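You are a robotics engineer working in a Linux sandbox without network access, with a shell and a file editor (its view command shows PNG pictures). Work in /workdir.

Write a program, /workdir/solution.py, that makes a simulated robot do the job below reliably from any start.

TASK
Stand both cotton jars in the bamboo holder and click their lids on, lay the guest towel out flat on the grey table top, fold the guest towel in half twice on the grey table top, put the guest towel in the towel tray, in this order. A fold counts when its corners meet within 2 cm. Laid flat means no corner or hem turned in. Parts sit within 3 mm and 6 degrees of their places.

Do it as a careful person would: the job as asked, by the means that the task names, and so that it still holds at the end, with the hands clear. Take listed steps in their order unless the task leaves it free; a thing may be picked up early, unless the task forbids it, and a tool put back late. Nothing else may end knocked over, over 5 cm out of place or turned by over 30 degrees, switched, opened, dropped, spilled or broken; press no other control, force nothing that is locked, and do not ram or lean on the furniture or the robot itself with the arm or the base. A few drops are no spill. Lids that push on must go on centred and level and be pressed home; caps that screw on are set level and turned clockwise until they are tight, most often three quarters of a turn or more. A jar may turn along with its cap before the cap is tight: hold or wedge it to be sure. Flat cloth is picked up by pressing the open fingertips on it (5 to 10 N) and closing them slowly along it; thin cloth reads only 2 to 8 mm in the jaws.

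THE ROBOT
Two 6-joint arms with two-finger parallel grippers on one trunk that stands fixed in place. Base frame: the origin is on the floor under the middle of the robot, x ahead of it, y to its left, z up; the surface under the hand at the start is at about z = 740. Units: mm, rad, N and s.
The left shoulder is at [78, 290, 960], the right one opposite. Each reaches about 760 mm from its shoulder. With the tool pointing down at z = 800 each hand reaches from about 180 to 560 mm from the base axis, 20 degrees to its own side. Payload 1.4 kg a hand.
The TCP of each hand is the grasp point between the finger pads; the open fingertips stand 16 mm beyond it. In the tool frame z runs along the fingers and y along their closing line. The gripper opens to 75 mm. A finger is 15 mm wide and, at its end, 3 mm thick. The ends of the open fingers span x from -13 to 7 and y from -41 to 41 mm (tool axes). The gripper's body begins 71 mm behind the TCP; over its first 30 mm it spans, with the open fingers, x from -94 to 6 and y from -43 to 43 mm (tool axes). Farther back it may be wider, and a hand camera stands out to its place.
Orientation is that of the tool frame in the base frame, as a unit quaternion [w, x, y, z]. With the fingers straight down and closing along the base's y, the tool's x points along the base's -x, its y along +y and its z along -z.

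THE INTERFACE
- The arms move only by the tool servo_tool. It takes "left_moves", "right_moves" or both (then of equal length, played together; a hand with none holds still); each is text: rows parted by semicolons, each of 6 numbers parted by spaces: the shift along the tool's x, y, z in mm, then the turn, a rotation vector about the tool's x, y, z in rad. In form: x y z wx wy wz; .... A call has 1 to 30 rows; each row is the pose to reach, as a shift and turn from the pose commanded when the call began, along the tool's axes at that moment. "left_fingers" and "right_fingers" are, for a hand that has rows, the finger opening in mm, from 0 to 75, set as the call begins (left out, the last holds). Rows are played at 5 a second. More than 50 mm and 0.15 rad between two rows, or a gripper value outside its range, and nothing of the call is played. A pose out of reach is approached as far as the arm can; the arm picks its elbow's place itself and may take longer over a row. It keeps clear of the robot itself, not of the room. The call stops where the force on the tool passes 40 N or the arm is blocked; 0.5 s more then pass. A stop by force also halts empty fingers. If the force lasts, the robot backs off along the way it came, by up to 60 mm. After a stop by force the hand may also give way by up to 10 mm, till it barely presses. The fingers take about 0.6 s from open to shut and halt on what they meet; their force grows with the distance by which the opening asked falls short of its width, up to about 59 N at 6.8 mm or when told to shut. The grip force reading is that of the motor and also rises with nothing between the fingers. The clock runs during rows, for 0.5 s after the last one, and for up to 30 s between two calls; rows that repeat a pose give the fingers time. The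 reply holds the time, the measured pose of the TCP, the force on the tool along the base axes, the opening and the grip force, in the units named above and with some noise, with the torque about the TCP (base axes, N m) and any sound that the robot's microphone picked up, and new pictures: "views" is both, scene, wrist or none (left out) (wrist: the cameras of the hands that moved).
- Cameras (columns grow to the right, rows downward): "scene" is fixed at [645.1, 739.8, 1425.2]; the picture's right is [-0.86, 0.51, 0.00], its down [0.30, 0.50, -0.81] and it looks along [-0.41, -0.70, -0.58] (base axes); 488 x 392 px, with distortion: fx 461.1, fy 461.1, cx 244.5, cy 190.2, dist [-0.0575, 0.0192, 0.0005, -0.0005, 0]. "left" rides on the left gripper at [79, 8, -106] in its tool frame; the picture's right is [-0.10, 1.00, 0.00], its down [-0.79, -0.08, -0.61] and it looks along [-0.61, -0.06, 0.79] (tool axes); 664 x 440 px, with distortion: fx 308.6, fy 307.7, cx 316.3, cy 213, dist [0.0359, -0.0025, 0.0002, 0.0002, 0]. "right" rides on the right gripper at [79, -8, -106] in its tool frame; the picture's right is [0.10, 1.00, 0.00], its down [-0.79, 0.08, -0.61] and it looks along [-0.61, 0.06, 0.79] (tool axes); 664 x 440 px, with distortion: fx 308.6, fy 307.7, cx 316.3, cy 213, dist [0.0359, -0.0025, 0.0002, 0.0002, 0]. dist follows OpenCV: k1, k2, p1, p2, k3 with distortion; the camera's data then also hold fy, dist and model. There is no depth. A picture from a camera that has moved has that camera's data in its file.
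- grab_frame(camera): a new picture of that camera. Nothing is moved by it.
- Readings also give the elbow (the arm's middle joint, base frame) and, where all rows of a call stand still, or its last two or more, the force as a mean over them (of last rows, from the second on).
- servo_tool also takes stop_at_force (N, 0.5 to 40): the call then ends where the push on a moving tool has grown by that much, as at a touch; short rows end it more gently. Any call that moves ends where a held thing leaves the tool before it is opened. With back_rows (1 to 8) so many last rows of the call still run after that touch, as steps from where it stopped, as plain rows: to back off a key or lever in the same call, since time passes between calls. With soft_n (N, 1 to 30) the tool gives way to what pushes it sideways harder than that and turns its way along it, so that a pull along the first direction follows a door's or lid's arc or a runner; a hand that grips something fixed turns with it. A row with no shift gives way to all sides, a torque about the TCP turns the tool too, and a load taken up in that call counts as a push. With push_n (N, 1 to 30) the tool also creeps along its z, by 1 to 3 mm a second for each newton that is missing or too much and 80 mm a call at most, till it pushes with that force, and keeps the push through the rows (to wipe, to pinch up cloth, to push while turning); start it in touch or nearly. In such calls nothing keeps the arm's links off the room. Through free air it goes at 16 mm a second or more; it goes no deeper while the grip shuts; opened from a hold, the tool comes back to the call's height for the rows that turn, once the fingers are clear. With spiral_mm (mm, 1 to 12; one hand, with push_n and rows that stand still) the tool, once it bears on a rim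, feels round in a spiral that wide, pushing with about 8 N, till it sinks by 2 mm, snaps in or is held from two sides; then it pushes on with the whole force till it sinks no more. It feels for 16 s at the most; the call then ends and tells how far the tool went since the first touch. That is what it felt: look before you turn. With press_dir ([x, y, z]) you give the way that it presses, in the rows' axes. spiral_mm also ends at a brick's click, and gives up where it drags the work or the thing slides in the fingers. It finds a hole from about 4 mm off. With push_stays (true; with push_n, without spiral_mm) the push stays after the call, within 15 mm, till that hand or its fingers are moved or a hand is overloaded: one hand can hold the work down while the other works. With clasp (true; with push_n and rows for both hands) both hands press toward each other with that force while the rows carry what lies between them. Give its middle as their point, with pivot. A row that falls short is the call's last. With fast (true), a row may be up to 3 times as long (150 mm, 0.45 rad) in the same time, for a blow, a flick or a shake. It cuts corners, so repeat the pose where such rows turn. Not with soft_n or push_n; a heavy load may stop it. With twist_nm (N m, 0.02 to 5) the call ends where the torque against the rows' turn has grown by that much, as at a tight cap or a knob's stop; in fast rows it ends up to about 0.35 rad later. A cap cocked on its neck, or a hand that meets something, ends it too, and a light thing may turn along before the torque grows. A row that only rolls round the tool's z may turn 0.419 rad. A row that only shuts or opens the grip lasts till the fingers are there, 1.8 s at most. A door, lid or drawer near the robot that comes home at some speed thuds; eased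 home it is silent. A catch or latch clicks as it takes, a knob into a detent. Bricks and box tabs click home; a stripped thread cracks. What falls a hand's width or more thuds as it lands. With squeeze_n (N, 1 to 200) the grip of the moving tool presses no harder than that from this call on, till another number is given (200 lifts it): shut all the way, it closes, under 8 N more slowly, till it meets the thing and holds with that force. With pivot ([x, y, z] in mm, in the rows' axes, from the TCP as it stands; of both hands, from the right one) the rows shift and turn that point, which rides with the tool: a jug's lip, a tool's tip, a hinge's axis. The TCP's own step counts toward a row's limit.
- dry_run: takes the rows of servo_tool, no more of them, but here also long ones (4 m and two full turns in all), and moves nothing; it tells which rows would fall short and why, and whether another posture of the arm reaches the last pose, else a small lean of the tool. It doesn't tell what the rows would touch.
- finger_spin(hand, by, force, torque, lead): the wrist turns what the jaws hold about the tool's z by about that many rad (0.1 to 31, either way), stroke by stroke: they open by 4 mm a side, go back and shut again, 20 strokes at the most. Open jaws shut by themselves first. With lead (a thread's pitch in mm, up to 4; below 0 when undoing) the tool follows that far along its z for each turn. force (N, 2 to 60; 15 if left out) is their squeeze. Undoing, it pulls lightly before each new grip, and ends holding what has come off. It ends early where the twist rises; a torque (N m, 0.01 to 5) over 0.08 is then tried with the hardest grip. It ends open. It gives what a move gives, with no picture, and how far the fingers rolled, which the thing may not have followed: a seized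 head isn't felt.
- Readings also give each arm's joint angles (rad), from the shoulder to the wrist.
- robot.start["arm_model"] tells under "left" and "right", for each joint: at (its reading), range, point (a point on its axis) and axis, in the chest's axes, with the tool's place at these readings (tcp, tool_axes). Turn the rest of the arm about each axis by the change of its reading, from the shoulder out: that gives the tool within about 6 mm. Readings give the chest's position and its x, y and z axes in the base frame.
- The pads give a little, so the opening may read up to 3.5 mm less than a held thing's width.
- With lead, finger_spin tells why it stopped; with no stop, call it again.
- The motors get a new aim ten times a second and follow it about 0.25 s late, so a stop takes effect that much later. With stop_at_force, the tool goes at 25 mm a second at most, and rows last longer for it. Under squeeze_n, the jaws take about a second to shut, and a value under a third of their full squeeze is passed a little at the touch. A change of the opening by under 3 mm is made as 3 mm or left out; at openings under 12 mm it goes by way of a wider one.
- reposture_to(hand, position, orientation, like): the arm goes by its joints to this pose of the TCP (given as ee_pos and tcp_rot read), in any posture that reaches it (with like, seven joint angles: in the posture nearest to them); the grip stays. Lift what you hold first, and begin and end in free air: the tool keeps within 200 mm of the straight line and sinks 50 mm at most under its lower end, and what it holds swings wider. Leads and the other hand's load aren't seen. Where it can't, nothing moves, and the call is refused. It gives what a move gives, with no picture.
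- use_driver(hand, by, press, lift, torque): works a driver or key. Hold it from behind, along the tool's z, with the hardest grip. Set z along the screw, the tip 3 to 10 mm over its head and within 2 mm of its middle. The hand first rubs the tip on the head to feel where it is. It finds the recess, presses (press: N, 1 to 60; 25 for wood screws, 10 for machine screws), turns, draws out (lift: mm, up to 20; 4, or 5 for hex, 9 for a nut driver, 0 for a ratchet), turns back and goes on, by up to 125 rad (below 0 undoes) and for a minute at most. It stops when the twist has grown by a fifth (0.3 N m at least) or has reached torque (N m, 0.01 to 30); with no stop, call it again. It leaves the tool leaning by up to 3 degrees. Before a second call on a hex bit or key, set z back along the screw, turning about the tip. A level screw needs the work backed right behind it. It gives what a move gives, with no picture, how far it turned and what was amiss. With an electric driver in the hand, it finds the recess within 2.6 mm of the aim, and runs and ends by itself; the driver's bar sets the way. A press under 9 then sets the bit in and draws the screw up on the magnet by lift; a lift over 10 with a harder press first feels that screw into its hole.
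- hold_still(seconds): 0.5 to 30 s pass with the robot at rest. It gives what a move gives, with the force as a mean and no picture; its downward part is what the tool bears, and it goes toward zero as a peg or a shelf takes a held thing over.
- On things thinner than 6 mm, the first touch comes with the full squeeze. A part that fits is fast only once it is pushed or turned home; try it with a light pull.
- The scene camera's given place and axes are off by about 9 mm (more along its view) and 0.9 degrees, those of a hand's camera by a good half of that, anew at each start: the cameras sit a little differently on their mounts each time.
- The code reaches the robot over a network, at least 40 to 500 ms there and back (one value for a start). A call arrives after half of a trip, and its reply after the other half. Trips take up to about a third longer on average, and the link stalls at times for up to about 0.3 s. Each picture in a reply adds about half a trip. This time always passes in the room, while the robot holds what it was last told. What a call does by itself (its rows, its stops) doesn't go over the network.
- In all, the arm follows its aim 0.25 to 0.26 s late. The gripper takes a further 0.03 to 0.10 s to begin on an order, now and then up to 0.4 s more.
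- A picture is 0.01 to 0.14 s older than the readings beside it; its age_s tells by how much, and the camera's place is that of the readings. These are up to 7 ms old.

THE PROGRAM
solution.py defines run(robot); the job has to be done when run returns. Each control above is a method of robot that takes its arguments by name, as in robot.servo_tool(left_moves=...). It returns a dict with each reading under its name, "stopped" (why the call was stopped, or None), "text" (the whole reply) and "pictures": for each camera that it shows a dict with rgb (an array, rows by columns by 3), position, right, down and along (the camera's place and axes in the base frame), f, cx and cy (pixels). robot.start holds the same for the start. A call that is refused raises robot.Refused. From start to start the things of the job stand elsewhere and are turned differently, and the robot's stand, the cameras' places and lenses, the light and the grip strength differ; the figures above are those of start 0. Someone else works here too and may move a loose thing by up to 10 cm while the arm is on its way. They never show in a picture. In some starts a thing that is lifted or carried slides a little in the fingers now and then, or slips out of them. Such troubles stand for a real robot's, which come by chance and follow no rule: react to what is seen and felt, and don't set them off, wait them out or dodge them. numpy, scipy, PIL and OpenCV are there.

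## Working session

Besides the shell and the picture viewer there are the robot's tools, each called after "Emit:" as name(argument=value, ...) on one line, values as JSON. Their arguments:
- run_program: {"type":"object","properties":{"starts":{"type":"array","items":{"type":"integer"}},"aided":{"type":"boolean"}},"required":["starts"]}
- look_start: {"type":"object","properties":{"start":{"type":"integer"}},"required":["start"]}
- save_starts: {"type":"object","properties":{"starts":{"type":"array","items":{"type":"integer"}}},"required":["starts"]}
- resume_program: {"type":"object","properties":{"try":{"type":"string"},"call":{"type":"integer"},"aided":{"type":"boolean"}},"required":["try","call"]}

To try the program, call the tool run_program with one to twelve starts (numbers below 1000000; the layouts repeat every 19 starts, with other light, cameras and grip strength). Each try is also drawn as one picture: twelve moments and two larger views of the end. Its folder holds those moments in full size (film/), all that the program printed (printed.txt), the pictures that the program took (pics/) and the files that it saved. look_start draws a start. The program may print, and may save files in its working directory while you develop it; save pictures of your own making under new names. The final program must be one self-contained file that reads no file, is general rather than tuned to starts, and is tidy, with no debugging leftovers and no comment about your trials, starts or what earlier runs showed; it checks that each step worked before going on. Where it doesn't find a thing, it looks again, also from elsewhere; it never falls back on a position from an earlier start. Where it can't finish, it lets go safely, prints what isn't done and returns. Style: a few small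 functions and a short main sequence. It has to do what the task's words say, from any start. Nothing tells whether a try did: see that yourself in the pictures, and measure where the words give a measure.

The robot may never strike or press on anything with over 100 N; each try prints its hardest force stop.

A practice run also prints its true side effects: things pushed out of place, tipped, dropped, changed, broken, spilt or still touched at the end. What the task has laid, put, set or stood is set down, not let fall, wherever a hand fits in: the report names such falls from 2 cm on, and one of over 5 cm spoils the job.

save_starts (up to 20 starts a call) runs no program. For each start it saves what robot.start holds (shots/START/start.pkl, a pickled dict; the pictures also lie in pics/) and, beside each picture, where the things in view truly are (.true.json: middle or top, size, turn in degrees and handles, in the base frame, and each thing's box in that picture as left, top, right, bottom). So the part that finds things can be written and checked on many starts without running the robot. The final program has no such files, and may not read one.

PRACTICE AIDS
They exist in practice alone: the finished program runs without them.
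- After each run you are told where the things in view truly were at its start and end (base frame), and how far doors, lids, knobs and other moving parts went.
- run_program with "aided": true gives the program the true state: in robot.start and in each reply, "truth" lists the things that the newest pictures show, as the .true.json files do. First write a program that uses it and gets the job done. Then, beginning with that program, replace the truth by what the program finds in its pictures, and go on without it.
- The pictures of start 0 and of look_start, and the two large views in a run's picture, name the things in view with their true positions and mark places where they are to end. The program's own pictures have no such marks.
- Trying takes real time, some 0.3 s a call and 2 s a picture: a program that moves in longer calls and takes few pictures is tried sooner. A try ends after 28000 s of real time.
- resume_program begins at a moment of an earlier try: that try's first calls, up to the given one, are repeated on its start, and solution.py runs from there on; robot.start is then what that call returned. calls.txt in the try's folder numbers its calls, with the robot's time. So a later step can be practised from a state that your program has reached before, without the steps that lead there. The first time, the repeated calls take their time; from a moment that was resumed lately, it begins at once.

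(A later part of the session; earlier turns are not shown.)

```bash
cd /workdir; ls; ls src dev; wc -l src/*; cat dev/build.sh; cat dev/e30.py
```

```text
dev
pics
runs
shots
solution.py
src
start0
tmp
dev:
base.py
both.sh
build.sh
cal.py
cal0.py
calls.py
cam.py
collect.py
e1.py
e10.py
e11.py
e12.py
e13.py
e14.py
e15.py
e16.py
e17.py
e18.py
e19.py
e2.py
e20.py
e21.py
e22.py
e23.py
e24.py
e25.py
e3.py
e30.py
e31.py
e32.py
e33.py
e34.py
e35.py
e36.py
e37.py
e38.py
e39.py
e4.py
e5.py
e6.py
e7.py
e8.py
e9.py
edge.py
errfit.py
fitdims.py
fitset.py
forces.py
gripfit.py
kin0.py
lay.py
lg.py
lib8.py
logwrap.py
mkstate.py
mock.py
mock2.py
mock3.py
montage.py
p6_old.py
pair.sh
replay.py
showlog.py
snaps.py
stack.py
sum.py
three.sh
tops.py
tr.py
truepose.py
truepose2.py
tsurvey.py
vw.py
x1.py
x2.py
x3.py
x4.py
x5.py

src:
p1_geometry.py
p2_motion.py
p3_vision.py
p4_scene.py
p5_jars.py
p6_towel.py
   248 src/p1_geometry.py
    87 src/p2_motion.py
   301 src/p3_vision.py
   327 src/p4_scene.py
   343 src/p5_jars.py
   809 src/p6_towel.py
  2115 total
#!/bin/bash
# usage: build.sh main.py [resume folder] [calls]
cd /workdir; cat src/p[1-6]_*.py $1 dev/logwrap.py > solution.py
if [ -n "$2" ]; then python3 -c "import sys;sys.path.insert(0,'dev');import lg;lg.link('/workdir/runs/$2')"; echo "RESUME = ('/workdir/runs/$2', $3)" >> solution.py; fi
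python3 -c "import solution"

def run(robot):
    global SCENE, BUDGET, AGAIN
    BUDGET, AGAIN = 2200, 1400
    rig = Rig(robot)
    SCENE = scene = Scene(rig)
    scene.survey()
    fill_holder(scene, JARS)
    fill_holder(scene, ("lid",))
    DBG("TOWEL")
    do_towel(scene)
    scene.park(*rig.arms)
```

```bash
cd /workdir; cat src/p6_*.py
```

```text
# ---------------------------------------------------------------- seeing the towel

LONG, SHORT = 412.0, 290.0
Corner = namedtuple("Corner", "flaw place inward")


def line_through(points):
    """The middle and direction of some points, and how far they stray from that line."""
    middle = points.mean(0)
    _, spread, axes = np.linalg.svd(points - middle, full_matrices=False)
    return middle, axes[0] * np.sign(axes[0] @ (points[-1] - points[0])), spread[1] / np.sqrt(len(points))


def crossing(point, direction, other, other_direction):
    return point + direction * ((other - point) @ left_of(other_direction)) / (direction @ left_of(other_direction))


class Cloth:
    """The towel's outline, anticlockwise in steps of 2 mm, as some views show it at a height over the table."""

    def __init__(self, views, near, height=3):
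        self.views, self.grid = views, Grid(near, 480, 2)
        votes = evidence(views, "teal", self.grid, TABLE + height)
        self.teal = cv2.morphologyEx((votes > 0).astype(np.uint8), cv2.MORPH_OPEN, np.ones((3, 3), np.uint8))
        rims = [rim[::-1, 0] * self.grid.cell + self.grid.places[0, 0]
                for rim in cv2.findContours(self.teal, cv2.RETR_EXTERNAL, cv2.CHAIN_APPROX_NONE)[0] if len(rim) > 40]
        if not rims:
            raise Failed("the towel is not to be seen")
        rim = max(rims, key=lambda rim: len(rim) - length(rim - near[:2]).min())
        rim = gaussian_filter1d(rim.astype(float), 1.2, axis=0, mode="wrap")
        run = np.r_[0, np.cumsum(length(np.roll(rim, -1, 0) - rim))]
        self.outline = np.stack([np.interp(np.arange(0, run[-1], 2), run[:-1], v, period=run[-1]) for v in rim.T], -1)
        self.middle = self.outline.mean(0)
        self.share = cv2.contourArea(self.outline.astype(np.float32)) / (LONG * SHORT)
        self.hidden = self.grid.read(cv2.dilate((votes == 0).astype(np.float32), np.ones((9, 9))), self.outline) > 0

    @cached_property
    def corners(self):
        """The places where the outline turns between two straight legs, those most like a towel's corner first."""
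        outline = self.outline
        before, after = (unit(sign * (np.roll(outline, -18 * sign, 0) - outline)) for sign in (-1, 1))
        bend = np.arctan2((left_of(before) * after).sum(1), (before * after).sum(1))
        corners = []
        for at in np.flatnonzero((bend == maximum_filter1d(bend, 25, mode="wrap")) & (bend > 0.7)):
            if np.take(self.hidden, at + np.arange(-10, 11), mode="wrap").any():
                continue
            legs = (at + np.array([np.arange(-30, -3), np.arange(4, 31)])) % len(outline)
            (one, coming, stray), (other, going, stray_too) = (line_through(outline[leg[~self.hidden[leg]]]) for leg in legs)
            angle = np.arctan2(left_of(coming) @ going, coming @ going)
            if 0.6 < angle < 2.7:
                place = crossing(one, coming, other, going)
                flaw = 3 * abs(angle - np.pi / 2) + stray + stray_too + 0.25 * length(outline - place).min()
                corners.append(Corner(flaw, place, unit(going - coming)))
        return sorted(corners, key=by_first)

    def corner_near(self, place, reach, flaw=np.inf):
        near = [corner for corner in self.corners if length(corner.place - place) < reach and corner.flaw < flaw]
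        return min(near, key=lambda corner: length(corner.place - place), default=None)

    def corner_at(self, place, axes, stretch=(10, 45)):
        """Where two edges meet near a place, given the two ways into the cloth.

        The second edge is taken at a stretch of it, by the distances from the corner; None if that is not seen.
        """
        facing = left_of(unit(np.roll(self.outline, -3, 0) - np.roll(self.outline, 3, 0))) @ axes.T
        for more, edge in itertools.product((45, 0, 0), (0, 1)):
            off, along = ((self.outline - place) @ axes[[edge, 1 - edge]].T).T
            first, last = stretch if edge else (10, 45)
            on = ~self.hidden & (facing[:, edge] > 0.7) & (abs(off) < 48) & (along > first) & (along < last + more)
            if on.sum() >= 3:
                place = place + np.median(off[on]) * axes[edge]
        return place if on.sum() >= 3 else None

    def box(self, away):
        """The corners of the tightest rectangle round the towel: far left, far right, near left, near right."""
        box = cv2.boxPoints(cv2.minAreaRect(self.outline.astype(np.float32))).astype(float)
        box = box[np.argsort(-box @ away)]
        return np.vstack([pair[np.argsort(-pair @ left_of(away))] for pair in (box[:2], box[2:])])

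    @cached_property
    def creases(self):
        """How much darker each cell is than those round it, as along the edge of a layer that lies on another."""
        total, weight = 0.0, 1e-6
        for view in self.views:
            light, seen = view.from_above(view.layers["light"], self.grid, TABLE + 8)
            total, weight = total + (1 - light / (cv2.GaussianBlur(light, (0, 0), 3) + 0.01)) * seen**4, weight + seen**4
        return total / weight

    def edge_shows(self, start, direction):
        """How plainly an edge, begun at a corner about along a direction, goes on over other cloth."""
        inner, best = cv2.erode(self.teal, np.ones((13, 13), np.uint8)), 0.0
        for angle in heading(direction) + np.linspace(-0.2, 0.2, 21):
            line = start + np.arange(40, 300, 2)[:, None] * toward(angle)
            line = line[self.grid.read(inner, line) > 0.5][:40]
            if len(line) > 20:
                best = max(best, np.median(self.grid.read(self.creases, line)))
        return best


def look_at(scene, places, distance):
    """Views of {arm: place}, at once where the arms leave each other room."""
    poses = {arm: scene.viewpoint(arm, at_height(place, TABLE), distance) for arm, place in places.items()}
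    poses = {arm: pose for arm, pose in poses.items() if pose is not None}
    if len(poses) == 2 and apart(poses) > 15:
        return scene.look(poses, room=90, fingers=75)
    views = []
    for arm, pose in poses.items():
        other = scene.rig.other(arm)
        if not holds(other):
            scene.park(other)
        if apart({arm: pose, other: None}) > 0:
            views += scene.look({arm: pose}, room=90, fingers=75)
    return views


def see_towel(scene, near, height=3):
    """Look at the towel with the free hands, from place to place, till all of its outline has been seen."""
    arms, tried = [arm for arm in scene.rig.arms if not holds(arm)], [near + 1000]
    aside = left_of(unit(near)) * 70 * (len(arms) - 1)
    views = look_at(scene, {arm: near + arm.side * aside for arm in arms}, 420)
    for _ in range(7):
        cloth = Cloth(views, near, height)
        hidden = cloth.outline[cloth.hidden]
        hidden = hidden[length(hidden[:, None] - tried).min(1, initial=99) > 70]
        if len(arms) == 1:
            hidden = hidden[length(hidden - scene.rig.other(arms[0]).place[:2]) > 230]
        if not len(hidden):
            break
        tried.append(hidden[(length(hidden[:, None] - hidden) < 120).sum(1).argmax()])
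        place = tried[-1] + 20 * unit(tried[-1] - cloth.middle)
        views += look_at(scene, {min(arms, key=lambda arm: arm.distance(place)): place}, 400)
    SHOW(views, cloth)
    return cloth


def find_towel(scene, near):
    """Look for the towel where it should be, then in the tray and all over the table."""
    for place in [near, scene.one("tray").place[:2], (420, 0), (380, 300), (380, -300), (600, 150), (600, -150)]:
        with suppress(Failed):
            cloth = see_towel(scene, np.array(place, float))
            if cloth.share > 0.1:
                return cloth
    raise Failed("the towel is not to be found")


# ---------------------------------------------------------------- gripping and carrying cloth

CLOTH_TILTS = np.radians([0, 6, 12, -8, 18, -16, 24, -24, 30, 36, 42, 47, 54, 60, 67, 75, 82, 90])
PINCH_INSET, PINCH_OPENING, CLOTH_SQUEEZE = 45.0, 60, 40
# A pinch of one layer reads less than this, and one of all four more than that.
ONE_LAYER, FOUR_LAYERS = 6.8, 14.6
# To take so many layers by their edge: how far from it they are pinned, the openings, the most roll, the
# force on the table (a fingertip that is pressed hard sticks, so long sweeps are light), and the edge's height.
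BITES = {1: (20, [38, 0], 0.1, 13, 3), 2: (35, [52, 39, 26, 0], 0.3, 7, 11)}
# A grip shuts in steps, each with its pose and opening. One on an edge has the hand's yaw and tilt, that edge's
# place and height, the way into the cloth, and the way and distance from the nearer corner.
Grip = namedtuple("Grip", "cost poses openings force yaw tilt edge height inward aside", defaults=[None] * 9)
NO_GRIP = Grip(np.inf)


def fingertips(pose):
    return carry(pose, [-4.6 * np.tanh(10 * pose[2, 0]), 0, 16])


def tips_at(place, rotation):
    return frame(place - fingertips(frame(rotation=rotation)), rotation)


def holds(arm):
    return 1.2 < arm.opening < 25


def apart(poses):
    """How much room there is to spare between the two arms at {arm: pose, or None as it stands}."""
    one, other = (arm.body(pose) for arm, pose in poses.items())
    return length(one[:, None] - other).min() - 105


def possible(scene, arm, pose, opening=10):
    """Whether a pose is in reach and has room; the fingertips may be on the table or in the tray."""
    tray = scene.one("tray")
    within = outside("tray", carry(inverse(tray.pose), fingertips(pose))) < -8 - opening / 2
    return arm.slack(pose) > 0.06 and scene.room(arm, shifted(pose, 12 * UP), opening, [tray] * int(within)) > 9


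def carrying(scene, arm, place, grip=None):
    """The most upright pose with the shut fingertips at a place; an edge that they hold is kept level if it can be."""
    bearing = arm.bearing(place)
    spin = 0 if grip is None else grip.yaw - bearing

    def cost(lean):
        slant = 0 if grip is None else abs(np.sin(lean[0]) * np.cos(spin - lean[1]) - np.sin(grip.tilt))
        return abs(lean[0]) + abs(lean[1]) / 6 + 2 * slant

    leans = sorted(itertools.product(CLOTH_TILTS, (0, 0.5, -0.5, 1, -1, 1.5, -1.5)), key=cost)
    poses = (tips_at(place, aimed(bearing + swerve, tilt, spin - swerve)) for tilt, swerve in leans)
    return next((pose for pose in poses if possible(scene, arm, pose)), None)


def leaned(scene, arm, pose, back, angles, opening=10):
    """A pose turned about its fingertips, so that they point against a direction, by the first angle that is possible."""
    poses = (tips_at(fingertips(pose), turn(at_height(angle * left_of(back), 0)) @ pose[:3, :3]) for angle in angles)
    return next((pose for pose in poses if possible(scene, arm, pose, opening)), None)


def slant(grip, pose):
    """How far from level the edge is that a grip has taken, with the hand at a pose."""
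    return np.inf if pose is None else abs(np.arcsin(pose[2, 0]) + grip.tilt)


def plan_pinch(scene, arm, place, height=1):
    """The easiest way to pinch up the top layer at a place."""
    best = NO_GRIP
    for swerve in sorted(np.radians(np.arange(-75, 76, 15)), key=abs):
        if abs(swerve) >= best.cost:
            break
        poses = (tips_at(at_height(place, TABLE + height), aimed(arm.bearing(place) + swerve, tilt)) for tilt in CLOTH_TILTS)
        pose = next((pose for pose in poses if possible(scene, arm, pose, PINCH_OPENING)), None)
        if pose is not None:
            cost = abs(swerve) + 2 * np.arccos(-pose[2, 2]) ** 2
            best = min(best, Grip(cost, [pose, pose], [PINCH_OPENING, 0], 9), key=by_first)
    return best


def plan_bite(scene, arm, corner, aside, inward, layers):
    """The ways to take cloth by its edge, beside a corner, most upright first.

    The inner finger pins the cloth, and the hand rolls so that the outer one sweeps along the table and under it.
    """
    (bite, openings, most, force, height), edge, rise = BITES[layers], corner + aside, 0.5 + 2.8 * layers
    pin = at_height(edge + bite * inward, TABLE - 1.5 + rise)
    widths = np.maximum(openings, 2.7 * layers)
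    rolls = np.arcsin(np.minimum(rise / widths, most))
    sides = sorted((left_of(inward), -left_of(inward)), key=lambda side: -side @ toward(arm.bearing(edge)))
    for tilt, side in itertools.product(CLOTH_TILTS[:12], sides):
        poses = (tips_at(pin - width / 2 * at_height(np.cos(roll) * inward, np.sin(roll)),
                         turn(at_height(-roll * left_of(inward), 0)) @ aimed(heading(side), tilt))
                 for width, roll in zip(widths, rolls))
        grip = Grip(abs(tilt), list(poses), openings, force, heading(side), tilt, edge, height, inward, aside)
        if fits(scene, arm, grip):
            yield grip


def fits(scene, arm, grip):
    return all(possible(scene, arm, grip.poses[step], max(10, grip.openings[step])) for step in (0, -1))


def aim_again(view, grip):
    """A grip on an edge, moved to where a close view shows that edge and its corner; None if they aren't there."""
    corner, inset = grip.edge - grip.aside, length(grip.aside)
    seen = Cloth([view], grip.edge, grip.height).corner_at(corner, np.array([unit(grip.aside), grip.inward]),
                                                           (inset - 8, inset + 8))
    DBG("aim", view.arm.name, seen is not None and np.array([unit(grip.aside), grip.inward]) @ (seen - corner), "corner", corner)
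    if seen is None:
        return None
    return grip._replace(poses=[shifted(pose, at_height(seen - corner, 0)) for pose in grip.poses])


def touch_down(scene, poses, force, heights=(25, 12, 6, 2)):
    """Lower the fingertips to {arm: pose} and press; tell how much higher than that they come to rest."""
    scene.rig.move({arm: [shifted(pose, z * UP) for z in heights] for arm, pose in poses.items()}, 22, touching=True)
    scene.rig.move({arm: [arm.pressing(shifted(arm.pose, -2 * UP), force)] for arm in poses}, step=6, touching=True)
    return {arm: UP * (fingertips(arm.pose) - fingertips(pose)) for arm, pose in poses.items()}


def grasp(scene, grips):
    """Press the open fingertips down at {arm: grip}, shut them and lift a little; tell whether all hold cloth."""
    rig, first, overs = scene.rig, next(iter(grips.values())), {}
    for arm, grip in grips.items():
        poses = [raised(backed(grip.poses[0], back), grip.poses[0][2, 3] + 100) for back in (45, 90, 0)]
        overs[arm] = next((pose for pose in poses if possible(scene, arm, pose, grip.openings[0])), poses[-1])
    scene.go(overs, room=80, fingers=first.openings[0])
    if first.edge is not None:
        grips = {view.arm: aim_again(view, grips[view.arm]) for view in rig.views(*grips)}
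        if any(grip is None for grip in grips.values()):
            return False
    rest = touch_down(scene, {arm: grip.poses[0] for arm, grip in grips.items()}, first.force if first.edge is None else 9)
    for step, opening in list(enumerate(first.openings))[1:]:
        ways = {arm: [arm.pressing(shifted(grip.poses[step], rest[arm]), grip.force)] for arm, grip in grips.items()}
< truncated lines 282-517 >
...  grips = plan_hem(scene, ends, {arm: way[[0, -1]] for arm, way in ways.items()}, station.away)
    if grips is None or not (grasp(scene, grips) or any(holds(arm) for arm in grips)):
        spread_from_side(scene, station, ends, left_of(unit(ends[1] - ends[0])))
    elif all(holds(arm) for arm in grips):
        bring(scene, {arm: way[:1] for arm, way in ways.items()}, grips, rest=2)
        DBG("hanging", HANG(), TRUE(*ways))
        bring(scene, ways, grips)
        release(scene, *ways)


def flat_corners(cloth, station):
    """The towel's four corners, if it lies flat with its long sides across."""
    corners = [cloth.corner_near(place, 30, 4.5) for place in cloth.box(station.away)]
    if any(corner is None for corner in corners):
        return None
    places = np.array([corner.place for corner in corners])
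    sides = length(places[[0, 2, 0, 1]] - places[[1, 3, 2, 3]])
    DBG("sides", sides, "share %.2f" % cloth.share, places.round().tolist())
    return places if cloth.share > 0.94 and (abs(sides - [LONG, LONG, SHORT, SHORT]) < [20, 20, 14, 14]).all() else None


def hands_off(scene):
    """Set down whatever cloth the hands still hold, and take them off it."""
    arms = [arm for arm in scene.rig.arms if holds(arm)]
    if arms:
        bring(scene, {arm: [at_height(fingertips(arm.pose), TABLE + 30)] for arm in arms})
    arms = [arm for arm in scene.rig.arms if arm.opening < 25]
    if arms:
        release(scene, *arms, opening=50)


def lay_flat(scene, station, near, open_corner=None):
    """Spread the towel till it lies flat where it can be folded, and tell its corners."""
    held, hem_tries = None, 0
    if open_corner is not None:
        spots = [open_corner.place + inset * open_corner.axes.sum(0) for inset in (38, 55)]
        held, near = spread_from_heap(scene, station, spots, height=12, most=11), station.middle
    for count in range(ROUNDS):
        hands_off(scene)
        cloth = find_towel(scene, near); LIMIT()
        corners, ends, strip = flat_corners(cloth, station), near_hem(cloth, station), neat(cloth, station.away, STRIP)
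        DBG("ROUND", count, "share %.2f" % cloth.share, "hem", ends is not None and ends.round().tolist())
        if corners is not None and plan_folds(scene, corners):
            return corners
        if ends is not None and hem_tries < 6:
            spread_from_hem(scene, station, ends)
            held, hem_tries = None, hem_tries + 1
        elif strip is not None and count % 3 == 0:
            spread_from_side(scene, station, strip[:2], unit(strip[2] - strip[0]))
            held = None
        elif held is not None and length(held[0] - held[1]) > 365:
            spread_from_peak(scene, station, cloth, held)
            held = None
        else:
            held, hem_tries = spread_from_heap(scene, station, likely_corners(cloth, count == 0)), 0
        near = station.middle
    raise Failed("the towel would not lie flat")


# ---------------------------------------------------------------- folding the towel and putting it away

ROUNDS = 40
WING = 0.92
# A fold: how far from its corner the end is held, how high it is lifted, how far that draws the other end
# nearer, and the way down to that end in two stages, each after a look: how far short of it, and how high.
Fold = namedtuple("Fold", "inset top draw stages")
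FIRST = Fold(GRIP_INSET, 165, 100, [[(115, 140), (60, 95), (32, 60)], [(10, 30), (0, 14)]])
SECOND = Fold(70, 230, 140, [[(192, 190), (132, 140)], [(77, 85)], [(46, 50), (26, 24)]])
STRIP, PACKET = (428, 150), (212, 152)
# The inner layer of the second fold comes out longer, so the first fold sets it back by so much at the end
# that will be lifted, and forward by so much at the other.
SET_BACK, SET_FORWARD = 13, 6
# The folded towel is pinched so far from its open end and from its hems, and the fingers shut in these steps.
PACKET_PINCH, PACKET_OPENINGS = (56, 63), [75, 55, 35, 0]
# The hand's way when it lays the folded towel in the tray: how far from the tray's middle, how high, and the
# most and the least that it leans, so that the open end is laid outward.
TRAY_WAY = [(140, 215, 0.6, -0.3), (135, 160, 0.6, -0.3), (70, 115, 0.6, 0), (5, 75, 0.6, 0.3),
            (-30, 62, 0.6, 0.6), (-33, 24, 0.6, 0.6), (-33, 16, 0.15, 0.15)]
Move = namedtuple("Move", "cost arm grip goal")
# The corner where the four layers lie free, and the ways from there along the hems and along the open end.
OpenCorner = namedtuple("OpenCorner", "place axes")


def corner_again(view, place, axes, height):
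    """Where a corner is now, as one view shows it near where it should be; None if it isn't there."""
    seen = Cloth([view], place, height).corner_at(place, np.array(axes))
    DBG("again", view.arm.name, place, seen is not None and np.array(axes) @ (seen - place))
    return seen


def plan_folds(scene, corners):
    """The grips for the first fold, and the way that the second one will go; None if either is out of reach."""
    away = left_of(unit(corners[3] - corners[2]))
    goals = {arm: [at_height(end - arm.side * GRIP_INSET * left_of(away) + deep * away, TABLE + height)
                   for deep, height in ((0, FIRST.top), (SHORT - FIRST.draw, 14))]
             for arm, end in zip(scene.rig.arms, corners[2:])}
    first = plan_hem(scene, corners[2:], goals, away)
    second = first and plan_second_fold(scene, np.r_[corners[2:] + (SHORT - FIRST.draw) * away, corners[2:] + 40 * away])
    return second and (first, second.grip.inward)


def fold_once(scene, corners):
    """Lift the near hem, which draws the far one nearer, and lay it on that; tell the second fold's way, or None."""
    arms = scene.rig.arms
    grips, onward = plan_folds(scene, corners)
    if not grasp(scene, grips):
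        return None
    bring(scene, {arm: [at_height(grip.edge, TABLE + FIRST.top)] for arm, grip in grips.items()}, grips, step=18)
    far = corners[:2] + FIRST.draw * unit(corners[2:] - corners[:2])
    for stage in FIRST.stages:
        DBG("stage", TRUE(*arms))
        along = unit(far[1] - far[0])
        far = [corner_again(view, place, (view.arm.side * along, -left_of(along)), 3)
               for view, place in zip(scene.rig.views(*arms), far)]
        if any(place is None for place in far):
            return None
        along = unit(far[1] - far[0])
        goals = [end + arm.side * FIRST.inset * along - in_jaws(arm) * left_of(along)
                 + (SET_BACK if arm.side * along @ onward > 0 else SET_FORWARD) * onward for arm, end in zip(arms, far)]
        bring(scene, {arm: [at_height(goal - short * left_of(along), TABLE + height) for short, height in stage]
                      for arm, goal in zip(arms, goals)}, grips, step=15)
    DBG("over", TRUE(*arms))
    brought = all(holds(arm) for arm in arms)
    curls = {arm: tips_at(at_height(goal + (in_jaws(arm) - 12) * left_of(along), TABLE + 6), arm.aim[:3, :3])
             for arm, goal in zip(arms, goals)}
    release(scene, *arms)
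    if not brought:
        return None
    pat(scene, curls)
    return onward


def in_jaws(arm):
    """How much of a hem lies beyond the fingertips; it is more when they hold it doubled."""
    return 11 if arm.opening < 3 else 28


def plan_second_fold(scene, strip, onward=np.zeros(2)):
    """The easiest way to lay one end of a strip, given by its corners with the hems' first, on the other."""
    plans = []
    for start, end in (strip[:2], strip[1::-1]):
        along = unit(end - start)
        across = left_of(along) * np.sign(left_of(along) @ (strip[2] - strip[0]))
        goal = end - SECOND.draw * along
        lift = along @ onward >= 0 and plan_lift(scene, OpenCorner(goal, np.array([-along, across])))
        for arm in scene.rig.arms if lift else ():
            for grip in itertools.islice(plan_bite(scene, arm, start, SECOND.inset * across, along, 2), 5):
                top, end = (carrying(scene, arm, at_height(place + grip.aside, TABLE + height), grip)
                            for place, height in ((start + 40 * along, SECOND.top), (goal - 22 * along, 24)))
                if top is None or end is None:
                    break
                plans.append(Move(np.arccos(-end[2, 2]) + 2 * slant(grip, end) + lift.cost, arm, grip, goal))
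    return min(plans, key=by_first, default=None)


def fold_again(scene, strip, onward):
    """Lay one end of the folded towel on the other; tell whether it got there."""
    plan = plan_second_fold(scene, strip, onward)
    if plan is None:
        DBG("no second fold")
        return False
    rig, (_, arm, grip, goal) = scene.rig, plan
    scene.park(rig.other(arm))
    if not grasp(scene, {arm: grip}):
        return False
    bring(scene, {arm: [at_height(grip.edge + ahead * grip.inward, TABLE + height)
                        for ahead, height in ((25, 100), (40, SECOND.top))]}, {arm: grip}, step=18)
    for stage in SECOND.stages:
        DBG("stage", arm.opening, TRUE(arm))
        seen = corner_again(rig.views(arm)[0], goal, (-grip.inward, unit(grip.aside)), 11)
        goal = goal if seen is None else seen
        bring(scene, {arm: [at_height(goal + WING * grip.aside - short * grip.inward, TABLE + height)
                            for short, height in stage]}, {arm: grip}, step=15)
    DBG("over", arm.opening, TRUE(arm), 'lean %.0f' % np.degrees(np.arccos(-arm.pose[2, 2])))
    brought = holds(arm)
    rig.stay([arm], 3, fingers=28)
    rig.move({arm: [shifted(arm.aim, at_height(0.4 * up * grip.inward, up)) for up in (15, 35, 70)]}, step=10)
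    return brought


def neat(cloth, away, size):
    """The corners of the rectangle round the folded towel, if it fills that and has about a size."""
    box = cloth.box(away)
    sides = np.sort(length(box[0] - box[1:3]))[::-1]
    fill = cloth.share * LONG * SHORT / sides.prod()
    DBG("box", box.round().tolist(), sides, "fill %.2f" % fill, REL(away))
    return box if fill > 0.82 and (abs(sides - size) < [24, 19]).all() else None


def open_corner(box, toward_it):
    """That corner of the rectangle round the folded towel which lies most in a direction."""
    at = (box @ toward_it).argmax()
    return OpenCorner(box[at], unit(box[np.argsort(-length(box - box[at]))[1:3]] - box[at]))


def fold_twice(scene, station, corners):
    """Fold the flat towel twice, looking at each fold; tell its open corner, if there is one, and whether it is neat."""
    onward = fold_once(scene, corners)
    if onward is None:
        return None, False
    DBG("FOLD1")
    strip = neat(see_towel(scene, corners[2:].mean(0) + 115 * station.away, 8), station.away, STRIP)
    if strip is None or not fold_again(scene, strip, onward):
        return None, False
    DBG("FOLD2")
    cloth = see_towel(scene, strip.mean(0), 12)
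    corner = open_corner(cloth.box(station.away), onward + station.away)
    CLOSE(corner)
    return corner, neat(cloth, station.away, PACKET) is not None


def into_tray(scene, arm, lie, spin, tilt, aside):
    """The poses that lay the hanging towel in the tray, its closed end first; None if they are out of reach."""
    middle, way = scene.one("tray").place[:2] + aside * left_of(lie), []
    for ahead, height, most, least in TRAY_WAY:
        pose = tips_at(at_height(middle + ahead * lie, TABLE + height), aimed(heading(lie) + spin, tilt))
        way.append(leaned(scene, arm, pose, lie, np.arange(most, least - 0.01, -0.3)))
        if way[-1] is None:
            return None
    return way


def plan_lift(scene, corner, further=0):
    """The hand and pinch that take the folded towel near its open corner, and their way into the tray."""
    tray, inward, (deep, wide) = scene.one("tray"), corner.axes[0], np.add(PACKET_PINCH, further)
    arm = min(scene.rig.arms, key=lambda arm: arm.distance(tray.place))
    place, aside = corner.place + [deep, wide] @ corner.axes, left_of(inward) @ corner.axes[1] * (wide - PACKET[1] / 2)
    lies = sorted((tray.pose[:2, 1], -tray.pose[:2, 1]), key=lambda lie: lie @ (tray.place - arm.foot)[:2])
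    for tilt, spin in itertools.product(CLOTH_TILTS[:11], (np.pi / 2, -np.pi / 2)):
        pose = tips_at(at_height(place, TABLE + 9), aimed(heading(inward) + spin, tilt))
        grip = Grip(abs(tilt), [pose] * len(PACKET_OPENINGS), PACKET_OPENINGS, 9, heading(inward) + spin, tilt)
        for lie in lies if fits(scene, arm, grip) else ():
            way = into_tray(scene, arm, lie, spin, tilt, aside)
            if way:
                return Move(abs(tilt), arm, grip, way)
    return None


def pick_up(scene, corner):
    """Pinch the folded towel till the jaws hold all four layers; tell the plan for that, or None."""
    for further in ((0, 0), (5, 12), (10, 24)):
        plan = plan_lift(scene, corner, further)
        if plan is None:
            DBG("no lift")
            continue
        scene.park(scene.rig.other(plan.arm))
        if grasp(scene, {plan.arm: plan.grip}) and plan.arm.opening > FOUR_LAYERS:
            return plan
        smooth_out(scene, plan.arm, plan.grip.poses[0], (35, 55, 73))
        DBG("put back", REL())
    return None


def put_away(scene, corner):
    """Carry the folded towel into the tray; tell its open corner, and whether it lies within the rim and still neat."""
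    rig, tray = scene.rig, scene.one("tray")
    scene.search(tray)
    plan = pick_up(scene, corner)
    if plan is None:
        return corner, False
    _, arm, grip, way = plan
    bring(scene, {arm: [at_height(fingertips(grip.poses[0])[:2] + ahead * corner.axes[0], TABLE + height)
                        for ahead, height in ((40, 100), (60, 215))]}, {arm: grip}, step=18)
    DBG("hanging", arm.opening, REL())
    rig.move({arm: arm.swing(arm.aim, way[0])}, step=22, rest=4)
    rig.move({arm: way[1:-2]}, step=15)
    rig.move({arm: way[-2:]}, step=8)
    DBG("down", arm.opening, REL())
    outward = unit((fingertips(way[-1]) - fingertips(way[0]))[:2])
    smooth_out(scene, arm, way[-1], (35, 55, 70), 0.3 * outward)
    DBG("TRAY")
    cloth = see_towel(scene, tray.place[:2], 18)
    beyond = outside("tray", carry(inverse(tray.pose), np.insert(cloth.outline, 2, 0, -1))).max()
    corner = open_corner(cloth.box(outward), outward + left_of(outward) * (left_of(corner.axes[0]) @ corner.axes[1]))
    DBG("beyond", beyond)
    CLOSE(corner)
    return corner, neat(cloth, outward, PACKET) is not None and beyond < 0


def do_towel(scene):
    """Flatten and fold the towel and put it in the tray, beginning anew wherever a step comes out wrong."""
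    heap = scene.one("towel")
    scene.things.remove(heap)
    near, corner = heap.place[:2], None
    for _ in range(8):
        station = find_station(scene)
        corner, good = fold_twice(scene, station, lay_flat(scene, station, near, corner))
        if good:
            corner, good = put_away(scene, corner)
        if good and ENOUGH():
            return
        near = station.middle
    raise Failed("the towel would not fold neatly")
```

```bash
cd /workdir; sed -n 280,520p src/p6_*.py
```

```text
    for step, opening in list(enumerate(first.openings))[1:]:
        ways = {arm: [arm.pressing(shifted(grip.poses[step], rest[arm]), grip.force)] for arm, grip in grips.items()}
        if rig.move(ways, 10 if len(first.openings) == 2 else 7, rest=0 if opening else 4, fingers=opening, squeeze_n=CLOTH_SQUEEZE, touching=True):
            DBG("JAM", step, str(rig.reply["stopped"])[:70])
            rig.move(ways, rest=4, fingers=opening, touching=True)
    rig.move({arm: [shifted(grip.poses[-1], 25 * UP)] for arm, grip in grips.items()}, step=12)
    DBG("lifted", *["%s tilt %.0f rest %.0f op %.1f" % (a.name, np.degrees(np.arccos(-g.poses[0][2, 2])), rest[a][2], a.opening) for a, g in grips.items()], TRUE(*grips))
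    return all(holds(arm) for arm in grips)


def smooth_out(scene, arm, pose, openings, onward=np.zeros(2)):
    """Undo a pinch: press down at a pose and open step by step, so that the fingertips spread the ridge again."""
    pose = shifted(pose, touch_down(scene, {arm: pose}, 9, (6, 0))[arm])
    for opening in openings:
        scene.rig.move({arm: [arm.pressing(shifted(pose, at_height(onward * (opening - 16), 0)), 9)]},
                       step=7, rest=1, fingers=opening, touching=True)
    lift_off(scene, arm)


def pinch(scene, grips, most):
    """Pinch up cloth: harder if a hand comes up empty; lightly and crosswise if it reads more than it should."""
    grasp(scene, grips)
    for arm, grip in grips.items():
        if arm.opening > most:
            smooth_out(scene, arm, shifted(grip.poses[0], 5 * UP), (30, PINCH_OPENING))
            turned = tips_at(fingertips(grip.poses[0]) + 3 * UP, grip.poses[0][:3, :3] @ about_z(np.pi / 2 * arm.side))
            pose = turned if possible(scene, arm, turned, 45) else grip.poses[0]
            grasp(scene, {arm: Grip(0, [pose, pose], [45, 0], 5)})
        if not holds(arm):
            grasp(scene, {arm: grip._replace(force=15)})
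    return all(holds(arm) for arm in grips)


def bring(scene, ways, grips=None, step=30, **options):
    """Move the fingertips, with what they hold, in straight lines through {arm: [place, ...]}."""
    ways, poses = {arm: np.vstack([fingertips(arm.aim), way]) for arm, way in ways.items()}, {}
    pieces = int(max(length(np.diff(way, axis=0)).max() for way in ways.values()) / 110) + 1
    for arm, way in ways.items():
        poses[arm] = [arm.aim]
        for place in np.linspace(way[:-1], way[1:], pieces + 1)[1:].swapaxes(0, 1).reshape(-1, 3):
            pose = carrying(scene, arm, place, grips and grips[arm])
            poses[arm].append(poses[arm][-1] if pose is None else pose)
            if pose is None: DBG("no pose", arm.name, place)
    if scene.rig.move({arm: way[1:] for arm, way in poses.items()}, step, **options):
        DBG("STOPPED", NEWS())
        scene.go({arm: way[-1] for arm, way in poses.items()}, step=step)


def lift_off(scene, *arms):
    scene.rig.move({arm: [shifted(arm.pose, 30 * UP), shifted(arm.pose, 75 * UP)] for arm in arms}, step=15)
    DBG("released", TRUE())


def release(scene, *arms, opening=30):
    scene.rig.stay(arms, 3, fingers=opening)
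    lift_off(scene, *arms)


def pat(scene, poses):
    """Press down with the shut fingertips at {arm: pose}, where a grip has left the cloth curled up."""
    scene.go({arm: shifted(pose, 50 * UP) for arm, pose in poses.items()}, fingers=0, rest=1)
    touch_down(scene, poses, 10, (30, 18, 9, 3, 0))
    scene.rig.stay(poses, 2, touching=True)
    lift_off(scene, *poses)


# ---------------------------------------------------------------- laying the towel out

Station = namedtuple("Station", "middle away")
GRIP_INSET = 13.0
# The hands' way when they lay the hanging towel down: how far from the station's middle, and how high.
LAY = np.array([(-215, 312), (-185, 278), (-70, 226), (20, 156), (90, 60), (124, 10)])


def station_points(station, across, deep):
    """A place by its distances to the left of the station's middle and away from the robot."""
    return station.middle + np.multiply.outer(across, left_of(station.away)) + np.multiply.outer(deep, station.away)


def laying_way(station, arm, span):
    places = np.maximum(station_points(station, arm.side * span / 2, LAY[:, 0]), [200, -np.inf])
    return np.c_[places, TABLE + LAY[:, 1]]


def plan_hem(scene, ends, goals, away):
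    """Grips for both hands near the ends of a hem, by which it can be brought to {arm: places}, facing a way."""
    along, grips = unit(ends[1] - ends[0]), {}
    for arm, end in zip(scene.rig.arms, ends):
        for grip in itertools.islice(plan_bite(scene, arm, end, arm.side * GRIP_INSET * along, left_of(along), 1), 4):
            grips[arm] = grip._replace(yaw=grip.yaw + heading(away) - heading(grip.inward))
            if all(carrying(scene, arm, place, grips[arm]) is not None for place in goals[arm]):
                break
        else:
            return None
    return grips


def find_station(scene):
    """Where on the table the towel can lie flat, with every step of the work in reach."""
    middles, options = Grid((400, -100), 400, 15).places.reshape(-1, 1, 2), []
    across, deep = (v.ravel() for v in np.meshgrid(np.linspace(-1, 1, 11) * LONG / 2, np.linspace(-1, 1, 9) * SHORT / 2))
    corners = np.array([1, -1, 1, -1]) * LONG / 2, np.array([1, 1, -1, -1]) * SHORT / 2
    feet = np.array([arm.foot[:2] for arm in scene.rig.arms * 2])
    for yaw in np.radians(np.arange(-60, 41, 10)):
        area, held = (station_points(Station(middles, toward(yaw)), *places) for places in ((across, deep), corners))
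        free = [scene.inside_table(area).min(1) - 5]
        for thing, keep in ((scene.one("tray"), 10), (scene.one("holder"), 25)):
            free.append(outside(thing.kind, carry(inverse(thing.pose), np.insert(area, 2, 0, -1))).min(1) - keep)
        near = [np.maximum(held[..., 0] - 245, -held[..., 1] - 520).min(1), (640 - length(held - feet).max(1)) / 4]
        cost = np.log(np.exp(-np.clip(free + near, -200, 200) / 15).sum(0))
        options += [(cost[k], Station(middles[k, 0].astype(float), toward(yaw)))
                    for k in np.argsort(cost + 99 * (np.min(free, 0) < -6))[:12] if np.min(free, 0)[k] >= -6]
    for cost, station in sorted(options, key=by_first):
        flat = station_points(station, *corners)
        ways = {arm: laying_way(station, arm, LONG - 2 * GRIP_INSET)[[0, -1]] for arm in scene.rig.arms}
        if (all(plan_hem(scene, flat[2:] + off * station.away, ways, station.away) for off in (-10, 20))
                and plan_folds(scene, flat)):
            DBG("station", -15 * cost, station.middle, np.degrees(heading(station.away)))
            return station
    raise Failed("there is no room on the table to lay the towel out")


def pinch_first(scene, choices, height=1, most=ONE_LAYER):
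    """Pinch the towel at the first of some {arm: place} that is in reach and gives a hold."""
    missed = []
    for choice in choices:
        if len(missed) == 3 or any(length(place - other) < 20 for place in choice.values() for other in missed):
            continue
        grips = {arm: plan_pinch(scene, arm, place, height) for arm, place in choice.items()}
        if max(grip.cost for grip in grips.values()) < np.inf:
            poses = {arm: grips[arm].poses[0] if arm in grips else None for arm in scene.rig.arms}
            scene.park(*[arm for arm in poses if arm not in grips and not holds(arm)])
            if apart(poses) < 0:
                continue
            if pinch(scene, grips, most) or len(grips) == 2:
                return all(holds(arm) for arm in grips)
            missed += choice.values()
    return False


def spot_on(corner):
    return corner.place + PINCH_INSET * corner.inward


def trail(scene, station, arm):
    """Lift the towel by what one hand holds, and draw it out across the station."""
    end = station_points(station, arm.side * (LONG / 2 + 10), -40)
    starts = [station_points(station, -arm.side * across, -40) for across in range(280, -200, -20)]
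    start = next(place for place in starts if scene.gap(at_height(place, TABLE)[None]) > 80
                 and carrying(scene, arm, at_height(place, TABLE + 490)) is not None)
    bring(scene, {arm: [at_height((arm.place[:2] + start) / 2, TABLE + 300), at_height(start, TABLE + 490)]}, rest=2)
    bring(scene, {arm: [at_height(end, TABLE + max(40, 490 - length(start - end)))]})
    DBG("trailed", arm.opening, TRUE(arm))


def span_of(arms):
    return length(fingertips(arms[0].pose) - fingertips(arms[1].pose))


def spread(scene, station):
    """Lift the towel by both hands, stretch it between them and lay it down; tell where they let go."""
    arms = scene.rig.arms
    span = max(span_of(arms) - 20, 220)
    bring(scene, {arm: laying_way(station, arm, span)[:1] for arm in arms})
    while span < 490 and span - span_of(arms) < 20 and all(holds(arm) for arm in arms):
        span += 35
        bring(scene, {arm: laying_way(station, arm, span)[:1] for arm in arms}, step=12)
    span = span_of(arms)
    DBG("taut", span, [a.opening for a in arms], TRUE(*arms))
    bring(scene, {arm: laying_way(station, arm, span) for arm in arms})
    held = np.array([fingertips(arm.pose)[:2] for arm in arms])
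    release(scene, *arms, opening=50)
    return held


def likely_corners(cloth, fresh):
    """Places to pinch, the likeliest to be a true corner first; a fresh heap is best taken where it sticks out."""
    def promise(corner):
        return corner.flaw if corner.flaw < 2.5 and not fresh else 15 - length(corner.place - cloth.middle) / 30

    return [spot_on(corner) for corner in sorted(cloth.corners, key=promise)] + [cloth.middle]


def spread_from_heap(scene, station, spots, **options):
    """Hang the towel by one corner, take what then trails last, which is a corner too, and spread it by both."""
    if not pinch_first(scene, [{arm: place} for place in spots
                               for arm in sorted(scene.rig.arms, key=lambda arm: arm.distance(place))], **options):
        return None
    one, two = sorted(scene.rig.arms, key=holds, reverse=True)
    trail(scene, station, one)
    if not holds(one):
        return None
    cloth = see_towel(scene, station_points(station, two.side * 110, -40))
    corners = sorted(cloth.corners, key=lambda corner: corner.flaw - length(corner.place - one.place[:2]) / 12)
    return spread(scene, station) if pinch_first(scene, [{two: spot_on(corner)} for corner in corners]) else None


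def spread_from_peak(scene, station, cloth, held):
    """The towel lies doubled along its diagonal: spread it by the upper free corner and that one's far neighbour."""
    choices = []
    for peak in cloth.corners:
        other = held[length(held - peak.place).argmax()]
        if peak.flaw < 5 and off_segment(peak.place, *held) > 110:
            leg = max((about_z(angle)[:2, :2] @ peak.inward for angle in (-np.pi / 4, np.pi / 4)),
                      key=lambda leg: leg @ (other - peak.place))
            corner = cloth.corner_near(other, 75)
            places = sorted([spot_on(peak), other if corner is None else spot_on(corner)],
                            key=lambda place: -place @ left_of(station.away))
            DBG("peak", peak.place, peak.flaw, "shows %.3f" % cloth.edge_shows(peak.place, leg))
            choices.append((peak.flaw - 200 * cloth.edge_shows(peak.place, leg), dict(zip(scene.rig.arms, places))))
    return spread(scene, station) if pinch_first(scene, [choice for _, choice in sorted(choices, key=by_first)]) else None


def near_hem(cloth, station):
    """The ends of the towel's near side, if that is long and straight and the towel lies mostly open behind it."""
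    box = cloth.box(station.away)
    along = unit(box[3] - box[2])
    course = unit(np.roll(cloth.outline, -3, 0) - np.roll(cloth.outline, 3, 0))
    side = cloth.outline[(course @ along > 0.85) & ((cloth.outline - box[2]) @ left_of(along) < 45)]
    if cloth.share < 0.55 or len(side) < 140 or np.ptp(side @ along) < 325:
        return None
    ends = side[[(side @ along).argmin(), (side @ along).argmax()]]
    corners = [cloth.corner_near(end, 15, 4) for end in ends]
    return np.array([end if corner is None else corner.place for end, corner in zip(ends, corners)])


def spread_from_side(scene, station, ends, inward):
    """Pinch the top layer near both ends of a side, and spread the towel by these."""
    places = [end + 32 * (arm.side * unit(ends[1] - ends[0]) + inward) for arm, end in zip(scene.rig.arms, ends)]
    if pinch_first(scene, [dict(zip(scene.rig.arms, places))]):
        spread(scene, station)


def spread_from_hem(scene, station, ends):
    """Take the near hem by its ends, let the towel hang out and lay it down again."""
    span = length(ends[1] - ends[0]) - 2 * GRIP_INSET
    ways = {arm: laying_way(station, arm, span) for arm in scene.rig.arms}
    grips = plan_hem(scene, ends, {arm: way[[0, -1]] for arm, way in ways.items()}, station.away)
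    if grips is None or not (grasp(scene, grips) or any(holds(arm) for arm in grips)):
        spread_from_side(scene, station, ends, left_of(unit(ends[1] - ends[0])))
    elif all(holds(arm) for arm in grips):
```

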